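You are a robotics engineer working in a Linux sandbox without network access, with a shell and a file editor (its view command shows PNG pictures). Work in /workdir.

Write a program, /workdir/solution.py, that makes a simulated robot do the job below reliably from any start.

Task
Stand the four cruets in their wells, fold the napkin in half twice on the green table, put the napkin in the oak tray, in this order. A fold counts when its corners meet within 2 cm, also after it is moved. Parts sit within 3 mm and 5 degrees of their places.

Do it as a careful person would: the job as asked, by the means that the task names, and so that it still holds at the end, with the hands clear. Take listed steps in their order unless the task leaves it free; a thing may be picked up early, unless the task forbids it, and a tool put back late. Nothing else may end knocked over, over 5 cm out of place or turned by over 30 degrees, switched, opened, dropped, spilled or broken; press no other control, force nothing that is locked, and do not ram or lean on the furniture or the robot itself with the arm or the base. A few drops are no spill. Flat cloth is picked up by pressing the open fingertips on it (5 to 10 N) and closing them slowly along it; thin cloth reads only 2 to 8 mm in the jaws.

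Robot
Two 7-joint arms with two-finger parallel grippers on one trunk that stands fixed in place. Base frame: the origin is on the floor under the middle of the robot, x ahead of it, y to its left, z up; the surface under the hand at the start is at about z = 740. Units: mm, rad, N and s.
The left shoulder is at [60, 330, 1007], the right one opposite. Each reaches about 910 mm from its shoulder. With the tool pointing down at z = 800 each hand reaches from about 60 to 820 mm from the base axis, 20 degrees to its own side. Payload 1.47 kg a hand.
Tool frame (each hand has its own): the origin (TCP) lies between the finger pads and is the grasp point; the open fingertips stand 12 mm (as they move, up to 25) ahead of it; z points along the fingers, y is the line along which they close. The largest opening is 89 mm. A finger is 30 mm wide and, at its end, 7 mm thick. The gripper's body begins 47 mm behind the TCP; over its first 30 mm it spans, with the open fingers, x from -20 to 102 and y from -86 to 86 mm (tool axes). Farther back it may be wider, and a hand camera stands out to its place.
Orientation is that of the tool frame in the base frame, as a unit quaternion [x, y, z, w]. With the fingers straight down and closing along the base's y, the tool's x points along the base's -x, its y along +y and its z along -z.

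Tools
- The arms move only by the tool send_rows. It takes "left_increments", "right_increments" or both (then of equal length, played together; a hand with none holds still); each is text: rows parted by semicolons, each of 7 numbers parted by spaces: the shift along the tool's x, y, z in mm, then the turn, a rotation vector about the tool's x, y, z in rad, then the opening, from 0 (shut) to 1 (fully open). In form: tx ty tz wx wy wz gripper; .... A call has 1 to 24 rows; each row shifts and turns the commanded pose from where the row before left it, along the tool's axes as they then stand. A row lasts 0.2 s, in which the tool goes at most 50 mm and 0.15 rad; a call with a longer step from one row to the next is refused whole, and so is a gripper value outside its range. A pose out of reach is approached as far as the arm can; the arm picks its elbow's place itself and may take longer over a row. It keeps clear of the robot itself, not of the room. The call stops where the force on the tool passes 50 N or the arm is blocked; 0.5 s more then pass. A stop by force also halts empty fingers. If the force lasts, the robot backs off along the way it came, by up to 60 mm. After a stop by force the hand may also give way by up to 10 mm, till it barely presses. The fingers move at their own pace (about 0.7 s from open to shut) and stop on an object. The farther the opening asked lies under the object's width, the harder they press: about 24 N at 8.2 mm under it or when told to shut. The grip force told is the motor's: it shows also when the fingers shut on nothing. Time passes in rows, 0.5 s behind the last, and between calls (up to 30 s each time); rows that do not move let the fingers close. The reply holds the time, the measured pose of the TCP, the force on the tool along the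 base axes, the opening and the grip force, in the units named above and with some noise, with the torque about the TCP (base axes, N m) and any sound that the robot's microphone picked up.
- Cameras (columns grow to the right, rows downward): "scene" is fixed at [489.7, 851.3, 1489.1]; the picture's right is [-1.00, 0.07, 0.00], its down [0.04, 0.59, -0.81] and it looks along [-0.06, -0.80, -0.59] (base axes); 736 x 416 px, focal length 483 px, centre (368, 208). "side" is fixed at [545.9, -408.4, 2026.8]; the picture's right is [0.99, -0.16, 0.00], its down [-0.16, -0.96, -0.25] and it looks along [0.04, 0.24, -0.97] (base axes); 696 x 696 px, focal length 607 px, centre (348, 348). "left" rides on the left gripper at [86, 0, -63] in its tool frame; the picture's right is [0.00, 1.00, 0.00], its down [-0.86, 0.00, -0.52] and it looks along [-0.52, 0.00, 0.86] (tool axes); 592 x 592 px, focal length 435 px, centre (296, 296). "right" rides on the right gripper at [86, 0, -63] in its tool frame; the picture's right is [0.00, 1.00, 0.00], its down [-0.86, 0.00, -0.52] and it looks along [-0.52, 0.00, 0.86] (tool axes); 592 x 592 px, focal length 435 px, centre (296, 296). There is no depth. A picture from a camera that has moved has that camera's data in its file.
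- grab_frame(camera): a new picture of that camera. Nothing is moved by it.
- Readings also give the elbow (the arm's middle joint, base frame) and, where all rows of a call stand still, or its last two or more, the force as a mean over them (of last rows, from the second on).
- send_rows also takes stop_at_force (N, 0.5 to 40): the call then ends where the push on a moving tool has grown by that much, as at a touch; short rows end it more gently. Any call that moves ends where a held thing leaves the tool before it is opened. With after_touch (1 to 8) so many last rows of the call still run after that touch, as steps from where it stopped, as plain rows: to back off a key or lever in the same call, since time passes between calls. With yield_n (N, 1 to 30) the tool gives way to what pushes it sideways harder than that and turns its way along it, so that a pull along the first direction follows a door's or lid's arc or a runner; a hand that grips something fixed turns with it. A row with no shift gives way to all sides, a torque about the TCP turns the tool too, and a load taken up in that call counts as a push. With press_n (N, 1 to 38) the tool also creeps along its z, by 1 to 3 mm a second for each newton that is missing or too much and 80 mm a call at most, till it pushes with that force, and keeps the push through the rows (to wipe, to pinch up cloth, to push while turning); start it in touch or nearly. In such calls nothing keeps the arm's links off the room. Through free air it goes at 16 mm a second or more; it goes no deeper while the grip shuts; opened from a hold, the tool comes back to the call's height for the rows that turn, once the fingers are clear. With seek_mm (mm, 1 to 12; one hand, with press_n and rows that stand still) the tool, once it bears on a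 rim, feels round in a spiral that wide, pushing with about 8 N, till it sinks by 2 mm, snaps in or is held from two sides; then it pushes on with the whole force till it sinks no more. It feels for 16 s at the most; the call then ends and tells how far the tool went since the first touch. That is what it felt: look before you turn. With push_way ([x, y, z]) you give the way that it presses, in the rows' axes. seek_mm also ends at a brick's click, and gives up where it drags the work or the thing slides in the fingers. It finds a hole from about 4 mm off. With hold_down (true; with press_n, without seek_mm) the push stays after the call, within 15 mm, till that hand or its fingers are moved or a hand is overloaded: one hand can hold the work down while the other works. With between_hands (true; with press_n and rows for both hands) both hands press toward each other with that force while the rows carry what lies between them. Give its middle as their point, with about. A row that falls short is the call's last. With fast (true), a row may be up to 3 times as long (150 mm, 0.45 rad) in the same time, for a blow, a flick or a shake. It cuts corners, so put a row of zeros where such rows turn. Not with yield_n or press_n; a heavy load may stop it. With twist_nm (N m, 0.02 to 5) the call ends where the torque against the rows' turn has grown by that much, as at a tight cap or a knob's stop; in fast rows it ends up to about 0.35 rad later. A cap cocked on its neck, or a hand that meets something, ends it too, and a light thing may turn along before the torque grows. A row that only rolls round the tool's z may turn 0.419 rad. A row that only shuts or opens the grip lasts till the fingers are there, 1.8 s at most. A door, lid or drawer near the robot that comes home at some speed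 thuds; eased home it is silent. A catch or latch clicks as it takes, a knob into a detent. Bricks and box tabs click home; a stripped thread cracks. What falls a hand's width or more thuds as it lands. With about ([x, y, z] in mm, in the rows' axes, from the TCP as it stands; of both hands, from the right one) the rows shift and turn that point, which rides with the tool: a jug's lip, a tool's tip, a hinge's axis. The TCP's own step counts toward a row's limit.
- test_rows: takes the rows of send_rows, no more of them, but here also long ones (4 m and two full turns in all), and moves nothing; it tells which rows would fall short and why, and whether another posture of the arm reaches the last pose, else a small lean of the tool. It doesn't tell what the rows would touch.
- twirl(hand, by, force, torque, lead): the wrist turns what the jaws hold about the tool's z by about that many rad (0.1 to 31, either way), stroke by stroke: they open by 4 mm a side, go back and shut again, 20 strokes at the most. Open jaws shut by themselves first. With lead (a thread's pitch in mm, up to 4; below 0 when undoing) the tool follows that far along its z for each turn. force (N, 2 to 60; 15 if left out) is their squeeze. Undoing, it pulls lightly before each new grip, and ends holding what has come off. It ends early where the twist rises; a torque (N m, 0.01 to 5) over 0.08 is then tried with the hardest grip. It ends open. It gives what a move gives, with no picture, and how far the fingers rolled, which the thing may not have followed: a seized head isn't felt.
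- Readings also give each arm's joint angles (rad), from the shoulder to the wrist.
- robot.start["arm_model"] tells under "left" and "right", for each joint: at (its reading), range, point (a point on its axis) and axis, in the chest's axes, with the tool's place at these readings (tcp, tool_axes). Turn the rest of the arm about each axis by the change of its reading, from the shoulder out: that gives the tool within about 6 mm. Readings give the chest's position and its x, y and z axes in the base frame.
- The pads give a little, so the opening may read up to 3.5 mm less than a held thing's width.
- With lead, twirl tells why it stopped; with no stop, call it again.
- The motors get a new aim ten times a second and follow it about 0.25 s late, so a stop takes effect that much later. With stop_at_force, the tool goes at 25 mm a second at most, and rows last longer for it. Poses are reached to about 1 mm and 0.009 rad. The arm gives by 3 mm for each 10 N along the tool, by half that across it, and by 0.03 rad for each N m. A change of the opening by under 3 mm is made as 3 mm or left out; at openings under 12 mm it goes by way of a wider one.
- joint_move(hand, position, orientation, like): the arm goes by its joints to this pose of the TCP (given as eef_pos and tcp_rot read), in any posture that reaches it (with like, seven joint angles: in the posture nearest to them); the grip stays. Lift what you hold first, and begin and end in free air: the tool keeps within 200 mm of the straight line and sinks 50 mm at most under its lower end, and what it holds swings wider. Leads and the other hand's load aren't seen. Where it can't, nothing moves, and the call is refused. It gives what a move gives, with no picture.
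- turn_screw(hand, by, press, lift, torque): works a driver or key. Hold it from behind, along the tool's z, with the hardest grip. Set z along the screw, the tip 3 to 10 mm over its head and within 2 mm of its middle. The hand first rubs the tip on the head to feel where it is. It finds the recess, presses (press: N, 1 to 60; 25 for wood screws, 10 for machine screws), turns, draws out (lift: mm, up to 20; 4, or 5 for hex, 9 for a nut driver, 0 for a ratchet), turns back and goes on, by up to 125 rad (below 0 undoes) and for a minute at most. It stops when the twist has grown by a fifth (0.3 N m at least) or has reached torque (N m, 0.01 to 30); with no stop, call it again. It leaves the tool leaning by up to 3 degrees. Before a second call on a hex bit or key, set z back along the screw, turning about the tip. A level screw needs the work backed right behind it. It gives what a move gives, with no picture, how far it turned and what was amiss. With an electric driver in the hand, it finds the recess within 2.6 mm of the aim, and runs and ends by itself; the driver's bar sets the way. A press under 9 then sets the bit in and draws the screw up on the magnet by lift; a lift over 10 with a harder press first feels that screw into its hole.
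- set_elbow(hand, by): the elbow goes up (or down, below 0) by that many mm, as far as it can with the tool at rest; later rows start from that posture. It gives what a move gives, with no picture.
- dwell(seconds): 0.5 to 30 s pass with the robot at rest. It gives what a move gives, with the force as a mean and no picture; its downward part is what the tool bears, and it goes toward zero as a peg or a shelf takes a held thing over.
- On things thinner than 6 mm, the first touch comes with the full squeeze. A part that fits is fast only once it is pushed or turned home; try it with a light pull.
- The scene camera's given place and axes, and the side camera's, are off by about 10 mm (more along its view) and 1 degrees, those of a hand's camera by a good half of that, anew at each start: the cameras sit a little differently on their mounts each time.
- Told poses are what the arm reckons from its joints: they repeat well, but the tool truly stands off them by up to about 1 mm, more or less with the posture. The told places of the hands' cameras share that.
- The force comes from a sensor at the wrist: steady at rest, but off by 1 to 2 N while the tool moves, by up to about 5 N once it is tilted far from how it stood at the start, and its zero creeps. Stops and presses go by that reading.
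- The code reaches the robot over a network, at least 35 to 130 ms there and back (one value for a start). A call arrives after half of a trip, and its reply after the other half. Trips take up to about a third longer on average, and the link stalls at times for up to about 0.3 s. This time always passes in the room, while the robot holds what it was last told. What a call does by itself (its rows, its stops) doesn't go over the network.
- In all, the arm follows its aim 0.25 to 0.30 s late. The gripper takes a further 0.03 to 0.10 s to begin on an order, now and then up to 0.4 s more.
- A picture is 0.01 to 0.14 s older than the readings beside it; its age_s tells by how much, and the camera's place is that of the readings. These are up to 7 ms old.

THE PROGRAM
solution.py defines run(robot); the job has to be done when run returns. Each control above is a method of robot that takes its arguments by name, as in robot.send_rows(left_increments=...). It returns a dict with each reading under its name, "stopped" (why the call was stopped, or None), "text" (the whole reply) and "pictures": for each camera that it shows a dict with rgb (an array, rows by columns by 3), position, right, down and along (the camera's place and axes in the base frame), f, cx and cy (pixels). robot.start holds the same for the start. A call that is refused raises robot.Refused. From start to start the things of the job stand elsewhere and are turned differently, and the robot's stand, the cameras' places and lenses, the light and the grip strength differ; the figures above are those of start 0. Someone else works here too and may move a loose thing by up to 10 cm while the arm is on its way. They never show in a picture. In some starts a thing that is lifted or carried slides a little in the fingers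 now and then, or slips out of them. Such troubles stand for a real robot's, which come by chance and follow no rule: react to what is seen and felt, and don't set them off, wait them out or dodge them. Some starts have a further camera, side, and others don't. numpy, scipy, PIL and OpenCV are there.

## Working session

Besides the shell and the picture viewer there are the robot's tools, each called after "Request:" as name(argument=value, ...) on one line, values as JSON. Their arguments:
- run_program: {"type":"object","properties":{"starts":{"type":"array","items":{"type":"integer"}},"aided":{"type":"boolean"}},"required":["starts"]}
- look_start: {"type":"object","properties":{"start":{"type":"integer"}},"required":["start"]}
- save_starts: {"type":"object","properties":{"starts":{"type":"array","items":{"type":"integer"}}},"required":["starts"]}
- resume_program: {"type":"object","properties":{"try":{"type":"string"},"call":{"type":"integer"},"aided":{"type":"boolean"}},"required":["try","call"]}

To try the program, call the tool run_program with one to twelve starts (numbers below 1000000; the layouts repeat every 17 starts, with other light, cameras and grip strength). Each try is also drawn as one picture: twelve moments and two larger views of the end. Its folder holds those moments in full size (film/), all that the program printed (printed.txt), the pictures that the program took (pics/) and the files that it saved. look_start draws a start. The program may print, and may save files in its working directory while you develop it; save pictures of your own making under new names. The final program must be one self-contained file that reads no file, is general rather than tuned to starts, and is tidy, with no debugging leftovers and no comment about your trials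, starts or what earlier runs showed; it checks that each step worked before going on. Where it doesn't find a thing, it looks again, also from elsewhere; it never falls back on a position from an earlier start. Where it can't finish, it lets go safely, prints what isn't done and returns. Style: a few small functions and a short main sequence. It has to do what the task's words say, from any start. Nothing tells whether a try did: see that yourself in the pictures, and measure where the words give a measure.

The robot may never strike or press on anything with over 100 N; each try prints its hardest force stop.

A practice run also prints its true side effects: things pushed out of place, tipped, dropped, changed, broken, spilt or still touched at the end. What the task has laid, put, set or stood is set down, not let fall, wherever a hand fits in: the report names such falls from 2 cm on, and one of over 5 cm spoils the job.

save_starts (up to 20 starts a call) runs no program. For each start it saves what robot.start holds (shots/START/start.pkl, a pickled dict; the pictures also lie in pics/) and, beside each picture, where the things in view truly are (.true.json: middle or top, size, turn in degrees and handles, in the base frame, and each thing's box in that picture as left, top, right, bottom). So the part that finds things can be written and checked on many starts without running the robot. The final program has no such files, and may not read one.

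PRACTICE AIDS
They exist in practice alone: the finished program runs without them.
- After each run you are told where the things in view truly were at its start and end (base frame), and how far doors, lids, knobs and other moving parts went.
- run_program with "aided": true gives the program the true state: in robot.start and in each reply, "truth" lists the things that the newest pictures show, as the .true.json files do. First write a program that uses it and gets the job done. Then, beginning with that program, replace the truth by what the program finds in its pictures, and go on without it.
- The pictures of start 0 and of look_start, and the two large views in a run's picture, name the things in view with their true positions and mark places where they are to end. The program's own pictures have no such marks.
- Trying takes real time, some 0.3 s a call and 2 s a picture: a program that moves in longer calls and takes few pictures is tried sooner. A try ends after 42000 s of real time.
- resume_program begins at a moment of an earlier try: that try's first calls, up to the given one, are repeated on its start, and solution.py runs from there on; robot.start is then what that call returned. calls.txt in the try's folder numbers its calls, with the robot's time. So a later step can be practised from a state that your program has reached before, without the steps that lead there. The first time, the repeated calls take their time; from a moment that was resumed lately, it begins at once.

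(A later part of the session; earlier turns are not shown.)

```bash
cd /workdir && ls -la . src dev tools && cat src/a_core.py
```

```text
.:
total 60
drwxr-xr-x 11 agent agent  4096 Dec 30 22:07 .
drwxr-xr-x 22 root  root   4096 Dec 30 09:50 ..
drwxr-xr-x  2 agent agent  4096 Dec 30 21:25 __pycache__
drwxr-xr-x  2 agent agent  4096 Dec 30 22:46 dev
drwxr-xr-x  2 agent agent  4096 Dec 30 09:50 pics
drwxr-xr-x 84 agent agent  4096 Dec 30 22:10 runs
drwxr-xr-x 19 agent agent  4096 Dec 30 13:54 shots
-rw-r--r--  1 agent agent 13014 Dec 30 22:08 solution.py
drwxr-xr-x  2 agent agent  4096 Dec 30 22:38 src
drwxr-xr-x  3 agent agent  4096 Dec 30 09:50 start0
drwxr-xr-x  2 agent agent  4096 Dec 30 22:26 tools
drwxr-xr-x  2 agent agent  4096 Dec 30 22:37 v

dev:
total 120
drwxr-xr-x  2 agent agent 4096 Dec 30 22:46 .
drwxr-xr-x 11 agent agent 4096 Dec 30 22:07 ..
-rw-r--r--  1 agent agent  764 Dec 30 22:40 base.py
-rw-r--r--  1 agent agent 5666 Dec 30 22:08 c1.py
-rw-r--r--  1 agent agent 3682 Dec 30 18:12 clear.py
-rw-r--r--  1 agent agent 1456 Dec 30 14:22 e1.py
-rw-r--r--  1 agent agent 1411 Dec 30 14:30 e2.py
-rw-r--r--  1 agent agent 2507 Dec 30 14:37 e3.py
-rw-r--r--  1 agent agent 3690 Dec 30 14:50 e4.py
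-rw-r--r--  1 agent agent 4271 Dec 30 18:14 e5.py
-rw-r--r--  1 agent agent 4707 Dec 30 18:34 e6.py
-rw-r--r--  1 agent agent 4612 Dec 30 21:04 e7.py
-rw-r--r--  1 agent agent 5410 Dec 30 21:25 e8.py
-rw-r--r--  1 agent agent 1756 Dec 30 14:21 kin.py
-rw-r--r--  1 agent agent 6988 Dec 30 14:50 lib.py
-rw-r--r--  1 agent agent 1274 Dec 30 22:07 log.py
-rw-r--r--  1 agent agent  961 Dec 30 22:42 t_bad.py
-rw-r--r--  1 agent agent  708 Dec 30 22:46 t_cal.py
-rw-r--r--  1 agent agent  882 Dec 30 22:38 t_det.py
-rw-r--r--  1 agent agent 1061 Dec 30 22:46 t_hand.py
-rw-r--r--  1 agent agent  657 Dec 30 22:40 t_left.py
-rw-r--r--  1 agent agent  710 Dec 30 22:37 t_prof.py
-rw-r--r--  1 agent agent  553 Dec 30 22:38 t_prof2.py
-rw-r--r--  1 agent agent  926 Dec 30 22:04 wellfit.py

src:
total 36
drwxr-xr-x  2 agent agent 4096 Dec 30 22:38 .
drwxr-xr-x 11 agent agent 4096 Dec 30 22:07 ..
-rw-r--r--  1 agent agent 6949 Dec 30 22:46 a_core.py
-rw-r--r--  1 agent agent 3766 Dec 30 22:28 b_view.py
-rw-r--r--  1 agent agent 4361 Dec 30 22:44 c_tray.py
-rw-r--r--  1 agent agent 5494 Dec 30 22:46 d_cruet.py

tools:
total 44
drwxr-xr-x  2 agent agent 4096 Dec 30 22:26 .
drwxr-xr-x 11 agent agent 4096 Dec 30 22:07 ..
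-rw-r--r--  1 agent agent  618 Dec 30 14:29 crop.py
-rw-r--r--  1 agent agent  686 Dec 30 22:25 held.py
-rw-r--r--  1 agent agent  747 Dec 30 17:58 lay.py
-rw-r--r--  1 agent agent  604 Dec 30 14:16 mont.py
-rwxr-xr-x  1 agent agent  120 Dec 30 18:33 nth.sh
-rw-r--r--  1 agent agent  663 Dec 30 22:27 pics.py
-rwxr-xr-x  1 agent agent  256 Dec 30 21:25 res.sh
-rw-r--r--  1 agent agent 1173 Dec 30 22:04 spots.py
-rw-r--r--  1 agent agent  654 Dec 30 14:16 summ.py
"""Stand four cruets in their wells, fold the napkin in half twice and lay it in the tray."""
from dataclasses import dataclass

import cv2
import numpy as np
from scipy.optimize import least_squares
from scipy.spatial.transform import Rotation as Rot

LEFT, RIGHT = "left", "right"
SIDE = {LEFT: 1, RIGHT: -1}
SHOULDER = {LEFT: np.array([60.0, 330.0]), RIGHT: np.array([60.0, -330.0])}
REACH = 685.0           # from the shoulder, with the fingers pointing down
OPEN = 88.9
TABLE = 740.0
UP = np.array([0.0, 0.0, 1.0])
norm = np.linalg.norm

TRAY_SIZE = 320.0, 240.0
RIM, FLOOR = TABLE + 24, TABLE + 8      # top of the tray; floor of its wells and of its compartment
WELLS_AHEAD = 120.0                     # of the tray's middle
COMPARTMENT_AHEAD = -36.0
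NAPKIN = 340.0


@dataclass(frozen=True)
class Cruet:
    name: str
    colour: str
    radius: float
    shoulder: float     # height up to which it has that radius
    top: float          # radius of its cap or cork
    height: float
    well: float         # place of its well in the row

    @property
    def shaker(self):
        return self.name.endswith("shaker")


CRUETS = (Cruet("salt shaker", "white", 14.0, 57.5, 10.0, 61.5, 97.0),
          Cruet("pepper shaker", "black", 17.0, 61.5, 13.0, 65.5, 42.0),
          Cruet("vinegar cruet", "red", 20.5, 49.5, 9.2, 90.0, -19.0),
          Cruet("oil cruet", "yellow", 24.0, 49.5, 9.2, 90.0, -87.0))


class Failed(Exception):
    """A step could not be finished."""


# ---------------------------------------------------------------- geometry (mm, degrees)

def unit(heading):
    return np.array([np.cos(np.radians(heading)), np.sin(np.radians(heading)), 0.0])


def heading_of(vector):
    return np.degrees(np.arctan2(vector[1], vector[0]))


def wrap(angle):
    return (angle + 180) % 360 - 180


def at(point, z):
    return np.array([point[0], point[1], z], float)


def down(yaw, lean=0.0, toward=0.0):
    """Fingers down, the camera on the side opposite to yaw, the tips leaning toward a heading."""
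    tilt = Rot.from_rotvec(unit(toward - 90) * np.radians(lean))
    return tilt * Rot.from_euler("z", yaw, degrees=True) * Rot.from_quat([0, 1, 0, 0])


def tip(gap):
    """How far the fingertips stand ahead of the TCP at an opening."""
    return np.sqrt(55 ** 2 - (gap / 2 - 9) ** 2) - 30


# ---------------------------------------------------------------- motion

class Bot:
    """The robot with its newest readings; moves are given as poses in the base frame."""

    def __init__(self, robot):
        self.robot = robot
        self.now = dict(robot.start)
        self.asked = {hand: min(OPEN, self.gap(hand)) for hand in SIDE}
        self.mount = {hand: np.zeros(6) for hand in SIDE}

    def pos(self, hand):
        return np.array(self.now[hand + "_eef_pos"], float)

    def rot(self, hand):
        return Rot.from_quat(self.now[hand + "_tcp_rot"])

    def gap(self, hand):
        return self.now[hand + "_finger_gap"]

    def call(self, tool, **args):
        reply = getattr(self.robot, tool)(**args)
        self.now.update(reply)
        return reply.get("stopped")

    def play(self, paths, **options):
        """Run {hand: [(position, rotation, opening), ...]}; gives why it was stopped, or None."""
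        last = {hand: (self.pos(hand), self.rot(hand)) for hand in paths}
        for first in range(0, len(next(iter(paths.values()))), 24):
            args = {}
            for hand, path in paths.items():
                rows = []
                for pos, rot, gap in path[first:first + 24]:
                    back = last[hand][1].inv()
                    row = [*back.apply(pos - last[hand][0]), *(back * rot).as_rotvec(), gap / OPEN]
                    rows.append(" ".join(f"{value:.4f}" for value in row))
                    last[hand], self.asked[hand] = (pos, rot), gap
                args[hand + "_increments"] = ";".join(rows)
            stopped = self.call("send_rows", **args, **options)
            if stopped:
                return stopped
        return None

    def line(self, goals, step=35.0, **options):
        """Go straight to {hand: (position, rotation, opening)}; None leaves a part as it is."""
        legs, rows = {}, 1
        for hand, (pos, rot, gap) in goals.items():
            shift = np.zeros(3) if pos is None else pos - self.pos(hand)
            turn = np.zeros(3) if rot is None else (rot * self.rot(hand).inv()).as_rotvec()
            legs[hand] = shift, turn, self.asked[hand] if gap is None else gap
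            rows = max(rows, int(np.ceil(max(norm(shift) / step, norm(turn) / 0.13))))
        return self.play({hand: [(self.pos(hand) + shift * t, Rot.from_rotvec(turn * t) * self.rot(hand), gap)
                                 for t in np.arange(1, rows + 1) / rows]
                          for hand, (shift, turn, gap) in legs.items()}, **options)

    def go(self, hand, pos=None, rot=None, gap=None, **options):
        return self.line({hand: (pos, rot, gap)}, **options)

    def grip(self, hands, gaps, **options):
        return self.play({hand: [(self.pos(hand), self.rot(hand), gap) for gap in gaps] for hand in hands}, **options)

    def arm(self, hand, joints):
        """The TCP, the tool's axes and the elbow at these joint angles."""
        model = self.robot.start["arm_model"][hand]
        turn, shift, points = np.eye(3), np.array(self.robot.start["chest position"], float), []
        for point, axis, angle in zip(model["point"], model["axis"], np.subtract(joints, model["at"])):
            points.append(turn @ point + shift)
            turn = turn @ cv2.Rodrigues(np.multiply(axis, angle / norm(axis)))[0]
            shift = points[-1] - turn @ point
        return turn @ model["tcp"] + shift, turn @ np.transpose(model["tool_axes"]), points[3]

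    def posture(self, hand, pos, rot, tuck):
        """Joint angles for a pose, with the elbow tucked in by that much toward the other arm."""
        bearing = heading_of(pos[:2] - SHOULDER[hand])
        inward = unit(bearing - 90 * SIDE[hand])[:2]
        roll = wrap(SIDE[hand] * (heading_of(rot.apply([1, 0, 0])) - bearing))
        usual = np.array([np.radians(-SIDE[hand] * bearing) + tuck / 150, 0.5, -tuck / 150, 1.8, 0, 1, np.radians(roll)])

        def misfit(joints):
            tcp, axes, elbow = self.arm(hand, joints)
            return np.r_[tcp - pos, 300 * cv2.Rodrigues(rot.as_matrix() @ axes.T)[0].ravel(),
                         0.05 * ((elbow[:2] - SHOULDER[hand]) @ inward - tuck), joints - usual]
        joints = least_squares(misfit, usual, max_nfev=30).x
        return np.radians(wrap(np.degrees(joints)))

    def swing(self, hand, pos, rot, tuck=0.0):
        """Go by the joints, through free air."""
        pos = np.array(pos, float)
        return self.call("joint_move", hand=hand, position=pos.tolist(), orientation=rot.as_quat().tolist(),
                         like=self.posture(hand, pos, rot, tuck).tolist())
```

```bash
cd /workdir && cat src/b_view.py src/c_tray.py src/d_cruet.py
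```

```text
# ---------------------------------------------------------------- seeing

class View:
    """A picture of a hand's camera. mount corrects the camera's told place (mm) and axes (mrad)."""

    def __init__(self, picture, mount):
        self.picture, self.mount = picture, mount
        self.told = np.array([picture["right"], picture["down"], picture["along"]], float)
        self.centre = np.array([picture["cx"], picture["cy"]]) - 0.5
        self.image = np.log(cv2.GaussianBlur(np.asarray(picture["rgb"], np.float32), (0, 0), 0.9) + 10)

    @property
    def eye(self):
        return self.picture["position"] + self.mount[:3] @ self.told

    @property
    def axes(self):
        return cv2.Rodrigues(self.mount[3:] / 1000)[0] @ self.told

    def pixels(self, points):
        seen = (points - self.eye) @ self.axes.T
        return self.centre + self.picture["f"] * seen[..., :2] / np.maximum(seen[..., 2:], 1)

    def cast(self, pixels, z):
        """Where the rays through these pixels meet the height z."""
        rays = (pixels - self.centre) / self.picture["f"] @ self.axes[:2] + self.axes[2]
        return self.eye + rays * ((z - self.eye[2]) / rays[..., 2])[..., None]

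    def grain(self, points):
        """The size of a pixel at these points."""
        return norm(points - self.eye, axis=-1, keepdims=True) / self.picture["f"]

    def colours(self, points):
        """Log of red, green and blue at these points; nan outside of the picture."""
        pixels = self.pixels(points).astype(np.float32).reshape(-1, 2)
        padded = np.resize(pixels, (len(pixels) // 1000 + 1, 1000, 2))
        found = cv2.remap(self.image, padded, None, cv2.INTER_LINEAR, borderValue=(np.nan,) * 3)
        return found.reshape(-1, 3)[:len(pixels)].reshape(points.shape)

    def contrast(self, points, normals, width):
        """How much the colour changes across an outline, between width before and behind it."""
        change = self.colours(points + normals * width) - self.colours(points - normals * width)
        return np.nan_to_num(norm(change, axis=-1))

    def edges(self, points, normals, reach):
        """The pixel and the strength of the clearest edge within reach pixels of each point."""
        steps = np.arange(-reach, reach + 0.1, 0.25)[:, None, None]
        normals = normals * self.grain(points)
        strength = self.contrast(points + normals * steps, normals, 1.0)
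        best = np.argmax(strength * (1 - 0.3 * (steps[..., 0] / reach) ** 2), axis=0)
        inside = (best > 0) & (best < len(steps) - 1)
        return self.pixels(points + normals * steps[best, 0]), strength[best, np.arange(len(best))] * inside


def fit(views, outline, guess, spread, reaches=(6, 3, 2)):
    """Move outline(view, values) -> (points, normals) onto the edges in the views.

    spread tells how far each value may be off. Gives the values and the share of the outline that was seen."""
    values = np.array(guess, float)
    for reach in reaches:
        found = [view.edges(*outline(view, values), reach) for view in views]

        def misses(trial):
            parts = []
            for view, (pixels, _) in zip(views, found):
                points, normals = outline(view, trial)
                parts.append(np.sum((view.cast(pixels, points[:, 2]) - points) * normals / view.grain(points), axis=1))
            return np.concatenate(parts)
        strength = np.concatenate([strength for _, strength in found])
        weight = np.clip(strength / 0.2, 0, 1)
        values = least_squares(lambda trial: np.r_[weight * np.arcsinh(misses(trial) * 2), (trial - guess) / spread],
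                               values, loss="cauchy", max_nfev=12).x
    return values, np.mean((np.abs(misses(values)) < 1.2) & (strength > 0.05))


def grid(centre, half, step):
    """Points of a level square around a point, as rows (along x) by columns (along y)."""
    steps = np.arange(-half, half + step / 2, step)
    return centre + np.stack(np.broadcast_arrays(steps[:, None], steps, 0.0), axis=-1)


def circle(count):
    return np.array([unit(angle) for angle in np.arange(count) * 360 / count])


def on_tray(tray, ahead, left, z):
    """A point given from the middle of the tray (x, y, yaw), whose wells lie ahead."""
    return at(tray, z) + unit(tray[2]) * ahead + unit(tray[2] + 90) * left


def well_of(tray, cruet):
    return on_tray(tray, WELLS_AHEAD, cruet.well, RIM)


def rims(tray, cruets=CRUETS, count=48):
    ring = circle(count)
    return (np.concatenate([well_of(tray, cruet) + ring * (cruet.radius + 1) for cruet in cruets]),
            np.tile(ring, (len(cruets), 1)))


def darkest_inside(view, points, normals, half, step):
    """The shift that puts an outline around something darker, and how well it does."""
    shifts = grid(np.zeros(3), half, step).reshape(-1, 1, 3)
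    inside, outside = (view.colours(points + shifts + normals * side * 2).mean(axis=-1) for side in (-1, 1))
    score = np.nan_to_num(np.clip(outside - inside, -0.25, 0.25)).mean(axis=1)
    return shifts[score.argmax(), 0], score.max()


def spot_tray(view, empty=CRUETS):
    """The tray as (x, y, yaw): a wooden rectangle with table all round and empty wells. None if not seen."""
    cell = 5.0
    points = grid(at(view.cast(view.centre, RIM), RIM), 450, cell)
    colours = view.colours(points)
    wood = np.nan_to_num(np.clip((colours[..., 0] - colours[..., 1]) / 0.25 - 0.4, -1, 1))
    best, patch = (-np.inf,), grid(np.zeros(3), 240, cell)
    for yaw in range(-90, 90, 3):
        out = np.maximum(abs(patch @ unit(yaw)) - TRAY_SIZE[0] / 2, abs(patch @ unit(yaw + 90)) - TRAY_SIZE[1] / 2)
        inner, border = out < 0, (out > 5) & (out < 35)
        score = cv2.filter2D(wood, -1, inner / inner.sum() - border / border.sum(), borderType=cv2.BORDER_CONSTANT)
        best = max(best, (score.max(), *points.reshape(-1, 3)[score.argmax()][:2], yaw))
    guesses = [np.add(best[1:], [0, 0, flip + turn]) for flip in (0, 180) for turn in (-3, 0, 3)]
    matches = [darkest_inside(view, *rims(guess, empty, 16), 24, 2) for guess in guesses]
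    choice = np.argmax([score for _, score in matches])
    return guesses[choice] + matches[choice][0] if best[0] > 0.8 and matches[choice][1] > 0.06 else None


def calibrate(views, sightings, outline, guess):
    """Fit the values of an outline and the camera's place on its hand together; None if they do not fit.

    sightings are (view, point as that view shows it, function of the values that gives the point)."""
    mount, count = views[0].mount, len(guess)
    start, spread = np.r_[guess, mount], np.r_[np.full(count, 15), 6, 6, 9, 8, 8, 8]
    pixels = [view.pixels(point) for view, point, _ in sightings]

    def misses(values):
        mount[:] = values[count:]
        parts = [view.cast(pixel, point[2]) - where(values) for (view, point, where), pixel in zip(sightings, pixels)]
        return np.r_[np.ravel(parts) / 2, (values - start) / spread]

    def mounted(view, values):
        mount[:] = values[count:]
        return outline(view, values)
    values, share = fit(views, mounted, least_squares(misses, start, loss="soft_l1").x, spread, (10, 6, 3, 2))
    mount[:] = (values if share > 0.65 else start)[count:]
    return values[:count] if share > 0.65 else None


def fit_tray(views, tray):
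    """The tray's exact place from several views of its empty wells; this also calibrates the camera."""
    sightings = [(view, well_of(tray, cruet) + darkest_inside(view, *rims(tray, [cruet]), 28, 1)[0],
                  lambda values, cruet=cruet: well_of(values, cruet))
                 for view in views if view.eye[2] > RIM + 180 for cruet in CRUETS]
    return calibrate(views, sightings, lambda _, values: rims(values), tray)


def fit_well(view, tray, cruet):
    """The tray, shifted so that this cruet's well lies where the view shows it. None if it is not near."""
    shift, darkness = darkest_inside(view, *rims(tray, [cruet]), 16, 1)
    tray, share = fit([view], lambda _, values: rims(values, [cruet], 90), tray + shift, np.array([3, 3, 0.001]))
    return tray if darkness > 0.08 and share > 0.6 else None


def around(view, feet, radius, height, angle):
    """Points on upright cylinders that stand at feet, by the angle from the camera's side; and their normals."""
    toward = view.eye - feet
    angle = np.arctan2(toward[..., 1:2], toward[..., :1]) + np.radians(angle)
    normals = np.stack([np.cos(angle), np.sin(angle), 0 * angle], axis=-1)
    return feet[..., None, :] + normals * np.reshape(radius, (-1, 1)) + UP * np.reshape(height, (-1, 1)), normals


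def silhouette(view, cruet, feet, count=10):
    """The edges that a standing cruet shows: foot, sides, top and the rim of a shaker's cap."""
    front, whole = np.linspace(-70, 70, count), np.arange(2 * count) * 180 / count
    graze = np.degrees(np.arccos(min(0.9, cruet.radius / np.median(norm((view.eye - feet)[..., :2], axis=-1)))))
    parts = [(cruet.radius, 2.0, front), (cruet.top, cruet.height, whole)]
    parts += [(cruet.radius, np.linspace(8, cruet.shoulder, count), angle) for angle in (-graze, graze)]
    if cruet.shaker:
        parts += [(cruet.radius, cruet.shoulder, whole * 0.75 - 128), (cruet.radius, cruet.shoulder - 10, front)]
    else:
        parts += [(cruet.radius, cruet.shoulder, side * np.linspace(95, 120, count // 3)) for side in (-1, 1)]
    return around(view, feet, *np.concatenate([np.broadcast_arrays(*part) for part in parts], axis=1))


def outlined(view, cruet, feet):
    """The share of this cruet's edges that the picture shows, for each of the places."""
    points, normals = silhouette(view, cruet, feet, 6)
    width, tangents = 1.6 * np.maximum(1, view.grain(points)), np.gradient(points, axis=-2)
    across = view.contrast(points, normals, width)
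    along = view.contrast(points, tangents / norm(tangents, axis=-1, keepdims=True), width)
    in_view = np.maximum(np.sum(across > 0, axis=-1), 0.8 * across.shape[-1])
    return np.tanh(np.maximum(across - along, 0) / 0.15).sum(axis=-1) / in_view


def likeness(view, cruet, feet):
    """How much the picture looks like this cruet standing at each of the places, from 0 to 1."""
    def colours(radius, height, angle):
        return view.colours(around(view, feet, radius, height, angle)[0])
    body = np.median(colours(cruet.radius, np.repeat([10, 22, 34], 3), np.tile([-40, 0, 40], 3)), axis=-2)
    ground = colours(cruet.radius + 12, 0, np.linspace(-100, 100, 9))
    red, yellow = body[:, 0] - body[:, 1], body[:, 1] - body[:, 2]
    if cruet.shaker:
        light = np.mean(body - np.median(ground, axis=-2), axis=-1)
        glint = colours(cruet.radius - 2, cruet.height - 2, np.linspace(-90, 90, 13)).mean(axis=-1).max(axis=-1)
        colour = np.min([light + 0.25 if cruet.colour == "white" else -light, 0.45 - red, 0.45 - yellow,
                         glint - np.median(view.image) + 0.3], axis=0)
    else:
        colour = red - 0.2 if cruet.colour == "red" else np.minimum(yellow - 0.2, 0.6 - red)
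    return outlined(view, cruet, feet) * np.nan_to_num(np.clip(colour / 0.2, 0, 1))


def spot_cruet(views, cruet, centre, half):
    """The foot of a cruet that stands within half of centre, at its height. None if it is not seen."""
    feet = grid(centre, half, 3.0).reshape(-1, 3)
    score = np.mean([likeness(view, cruet, feet) for view in views], axis=0)
    if score.max() < 0.52 - 0.05 * len(views):
        return None
    return fit(views, lambda view, foot: silhouette(view, cruet, foot), feet[score.argmax()], np.array([4, 4, 0.01]))[0]


def fit_cruets(views, centre):
    """Calibrate a camera on the cruets that all of its views show; tells whether that worked."""
    found = {cruet: [spot_cruet([view], cruet, centre, 330) for view in views] for cruet in CRUETS}
    found = [(cruet, feet) for cruet, feet in found.items()
             if all(foot is not None for foot in feet) and np.ptp(feet, axis=0).max() < 50]
    if len(found) < 2:
        return False
    sightings = [(view, foot, lambda values, i=i: at(values[2 * i:], TABLE))
                 for i, (_, feet) in enumerate(found) for view, foot in zip(views, feet)]

    def outline(view, values):
        parts = [silhouette(view, cruet, at(values[2 * i:], TABLE)) for i, (cruet, _) in enumerate(found)]
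        return np.concatenate(parts, axis=1)
    return calibrate(views, sightings, outline, np.ravel([np.mean(feet, axis=0)[:2] for _, feet in found])) is not None


def fit_foot(view, cruet, foot, spread):
    return fit([view], lambda _, values: silhouette(view, cruet, values, 14), foot, np.array(spread), (10, 5, 3))[0]


def fit_sunk(view, cruet, foot):
    """The foot of a held cruet that may have slid down in the fingers."""
    feet, front = foot - UP * np.arange(-3.0, 22)[:, None], np.linspace(-45, 45, 9)
    body = view.colours(around(view, foot, cruet.radius, 8, front)[0])
    inside, outside = (norm(view.colours(around(view, feet, cruet.radius + side, 2, front)[0]) - body, axis=-1)
                       for side in (-1.5, 1.5))
    score = outlined(view, cruet, feet) + np.mean(np.minimum(outside, 0.4) - np.minimum(inside, 0.4), axis=-1)
    return fit([view], lambda _, values: silhouette(view, cruet, values, 14), feet[score.argmax()],
               np.array([0.03, 0.03, 3]), (4, 3))[0]


def stands_in(view, cruet, well):
    """Whether the cruet's outline is where it is when it stands upright on the floor of its well."""
    feet = grid(at(well, FLOOR), 14, 1.0).reshape(-1, 3)
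    score = outlined(view, cruet, feet)
    return score.max() > 0.35 and norm((feet[score.argmax()] - well)[:2]) < 4.5
```

```bash
cd /workdir && cat dev/log.py dev/c1.py
```

```text
# ======== dev
import time, os, json, sys
sys.stdout_real=sys.stdout
_out=open('log.txt','w'); _print=print
def print(*a): _print(*a,file=_out,flush=True)
np.set_printoptions(precision=1,suppress=True,linewidth=200)
_calls=[0]; _T0=time.time(); _truth=[None]
def startno(): return int(os.getcwd().split('start')[-1].split('_')[0])
_call=Bot.call
def _logged(self,tool,**args):
    try: st=_call(self,tool,**args)
    except Exception as e:
        _calls[0]+=1; print('  #',_calls[0],'REFUSED',tool,str(e)[:200]); raise
    _calls[0]+=1
    if tool=='grab_frame': _truth[0]=self.now.get('truth')
    else:
        ex=[l for l in self.now['text'].split('\n') if not l.startswith(('left_','right_','chest','time_s','head pan')) and 'joints allow' not in l and 'stops so far' not in l]
        if ex: print('  #',_calls[0],self.now.get('time_s'),ex)
    return st
Bot.call=_logged
def say(b,tag,*hands):
    r=b.now
    for h in hands: print(tag,h,'call',_calls[0],'t',r['time_s'],r[h+'_eef_pos'],'F',r[h+'_force'],'gap',r[h+'_finger_gap'],r[h+'_grasp_force'],'elb',[int(x) for x in r[h+'_elbow']],'q',[round(x,1) for x in r[h+'_joint angles']])
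def true(name,key='centre'):
    t=[t for t in (_truth[0] or []) if t['name']==name and key in t]
    return t[0] if t else None
CR=[('salt shaker',28,62,96),('pepper shaker',34,66,41),('vinegar cruet',41,91,-20),('oil cruet',48,91,-87.5)]
META=[]
def snap(b,h,tag):
    b.call('grab_frame',camera=h)
    META.append(dict(call=_calls[0],hand=h,tag=tag,pos=b.now[h+'_eef_pos'],rot=b.now[h+'_tcp_rot'],gap=b.gap(h),truth=_truth[0])); json.dump(META,open('meta.json','w'))
    for t in _truth[0]:
        if 'centre' in t: K[t['name']]=t
K={}
def xy(n): return at(K[n]['centre'],TABLE)
PARK={LEFT:np.array([380,560,1020.]),RIGHT:np.array([485,-230,1080.])}
def free_yaw(h,p,others,d,lean=0):
    usual=90*SIDE[h]; span=np.arange(-60,121,10)
    if lean: usual=heading_of(p[:2]-SHOULDER[h])+180; span=np.arange(-40,41,10)
    def cost(yaw):
        room=min([norm(p+unit(yaw+90)*s-o) for s in(-d/2-30,-d/2,d/2,d/2+30) for o in others]+[75])
        return abs(yaw-usual)/90-room/5
    return min(usual+span*SIDE[h],key=cost)
def pick(b,h,name,d,H,others):
    lean=max(0,norm(xy(name)[:2]-SHOULDER[h])-REACH)/3.0; lean+=8*(lean>0)
    yaw=free_yaw(h,xy(name),others,d,lean); R=down(yaw,lean,yaw+180)
    b.swing(h,at(xy(name),TABLE+190),R,0 if h==LEFT else 60); say(b,'hover %d'%yaw,h)
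    for i in range(4):
        p=xy(name); b.go(h,at(p,TABLE+H+60),R,OPEN); snap(b,h,'over '+name)
        if norm(xy(name)-p)<2: break
        print('MOVED',name,p,xy(name))
    p=xy(name); b.go(h,at(p,TABLE+125),R,d+26)
    b.go(h,at(p,TABLE+50),R,stop_at_force=6); snap(b,h,'round '+name)
    b.grip([h],[d+4,0]); say(b,'gripped',h); snap(b,h,'held '+name); print(name,K[name]['centre'],K[name]['tilt'])
    return lean
def seg(p,a,c):
    t=np.clip((p-a)@(c-a)/((c-a)@(c-a)),0,1); return norm(a+(c-a)*t-p)
def run(robot):
    b=Bot(robot)
    for t in robot.start['truth']:
        if 'centre' in t: K[t['name']]=t
    b.swing(RIGHT,PARK[RIGHT],down(-90),80); say(b,'survey',RIGHT); snap(b,RIGHT,'tray')
    b.swing(LEFT,[500,60,1120],down(90),0); say(b,'survey',LEFT); snap(b,LEFT,'cruets'); b.call('grab_frame',camera='scene')
    for t in _truth[0]:
        if 'centre' in t: K[t['name']]=t
    b.swing(LEFT,PARK[LEFT],down(90),0)
    tray=xy('oak tray'); strip=tray+[120,0,0]
    b.swing(RIGHT,at(strip+[0,30,0],930),down(-90),130); say(b,'cal',RIGHT); snap(b,RIGHT,'cal')
    b.go(RIGHT,at(strip+[-30,0,0],930),down(-180)); say(b,'cal',RIGHT); snap(b,RIGHT,'cal')
    b.go(RIGHT,at(strip+[0,-30,0],930),down(-260)); say(b,'cal',RIGHT); snap(b,RIGHT,'cal')
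    b.go(RIGHT,at(strip+[0,30,0],840),down(-260)); say(b,'cal',RIGHT); snap(b,RIGHT,'cal')
    b.go(RIGHT,at(strip+[0,0,0],840),down(-175));b.go(RIGHT,at(strip+[0,0,0],840),down(-90)); say(b,'cal',RIGHT); snap(b,RIGHT,'cal')
    b.go(RIGHT,at(strip+[0,100,0],900)); say(b,'cal',RIGHT)
    for i,(name,d,H,wy) in enumerate(CR):
        others=[xy(c[0]) for c in CR[i+1:]]
        if norm(xy(name)[:2]-SHOULDER[RIGHT])>REACH:
            poly=np.array(K['napkin']['own_corners'],np.float32)[:,:2].copy()
            ok=[p for p in (np.array([x,y,TABLE]) for x in range(200,760,10) for y in range(-40,400,10)) if norm(p[:2]-SHOULDER[RIGHT])<REACH and 280<norm(p[:2]-SHOULDER[LEFT])<REACH and p[0]>tray[0]-170 and p[1]<tray[1]+743 and cv2.pointPolygonTest(poly,(p[0],p[1]),True)<-28 and all(norm(p-o)>80 for o in others)]
            spot=min(ok,key=lambda p:norm(p-xy(name))) if ok else xy('napkin')
            if b.pos(RIGHT)[1]>-200: b.swing(RIGHT,PARK[RIGHT],down(-90),80)
            lean=pick(b,LEFT,name,d,H,others); p=b.pos(LEFT); yaw=free_yaw(LEFT,spot,others,d)
            lift=115 if any(seg(o,at(p,TABLE),spot)<75 for o in others) else 25
            b.go(LEFT,p+UP*lift); st=b.go(LEFT,at(spot,p[2]+lift),down(yaw,lean,yaw+180),step=30); say(b,'carried %d'%lift,LEFT); snap(b,LEFT,'carried '+name); print(name,K[name]['centre'],K[name]['tilt'])
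            b.go(LEFT,at(spot,p[2]+12)); b.go(LEFT,at(spot,p[2]-3),stop_at_force=4,step=3); say(b,'set',LEFT)
            b.grip([LEFT],[d+24]); b.go(LEFT,at(spot,TABLE+170)); snap(b,LEFT,'relayed '+name); print(name,K[name]['centre'],K[name]['tilt'])
            b.swing(LEFT,PARK[LEFT],down(90),0)
        pick(b,RIGHT,name,d,H,others); p=b.pos(RIGHT)
        well=xy('oak tray')+[120,wy,0]; way=np.array([well[0]-70,tray[1]+150,TABLE])
        lift=115 if any(seg(o,at(p,TABLE),way)<75 for o in others) else 40
        b.go(RIGHT,p+UP*lift); b.go(RIGHT,at(way,p[2]+lift),down(-90),step=30); say(b,'carried %d'%lift,RIGHT)
        b.go(RIGHT,at(well+[-70,0,0],p[2]+lift),down(-90),step=30); say(b,'beside',RIGHT); snap(b,RIGHT,'beside '+name); print(name,K[name]['centre'],K[name]['tilt'])
        b.go(RIGHT,at(well+[-70,0,0],764+50+80),down(-90),step=30)
        b.go(RIGHT,at(well,764+50+80),down(-90),step=30); say(b,'above',RIGHT); snap(b,RIGHT,'above '+name); print(name,K[name]['centre'],K[name]['tilt'])
        well=xy('oak tray')+[120,wy,0]
        b.go(RIGHT,at(well,764+50+10),down(-90)); b.go(RIGHT,at(well,764+50+10),down(-90)); snap(b,RIGHT,'near '+name)
        b.go(RIGHT,at(well,748+50-6),down(-90),stop_at_force=5,step=3); say(b,'inserted',RIGHT)
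        if b.pos(RIGHT)[2]>748+50+5:
            b.grip([RIGHT],[0]*3,press_n=10,seek_mm=6); say(b,'sought',RIGHT)
        b.grip([RIGHT],[d+16]); b.go(RIGHT,at(b.pos(RIGHT),748+H+60)); say(b,'left it',RIGHT); snap(b,RIGHT,'placed '+name); print('PLACED',name,np.array(K[name]['centre'])-xy('oak tray'),K[name]['tilt'],'tray',K['oak tray']['centre'],K['oak tray']['yaw'])
        b.go(RIGHT,at(strip+[-20,130,0],910)); say(b,'away',RIGHT)
    b.swing(RIGHT,PARK[RIGHT],down(-90),80); snap(b,RIGHT,'tray')
    b.swing(RIGHT,[500,100,1120],down(-90),0); snap(b,RIGHT,'napkin')
    print('real',time.time()-_T0,b.now['time_s'])
```

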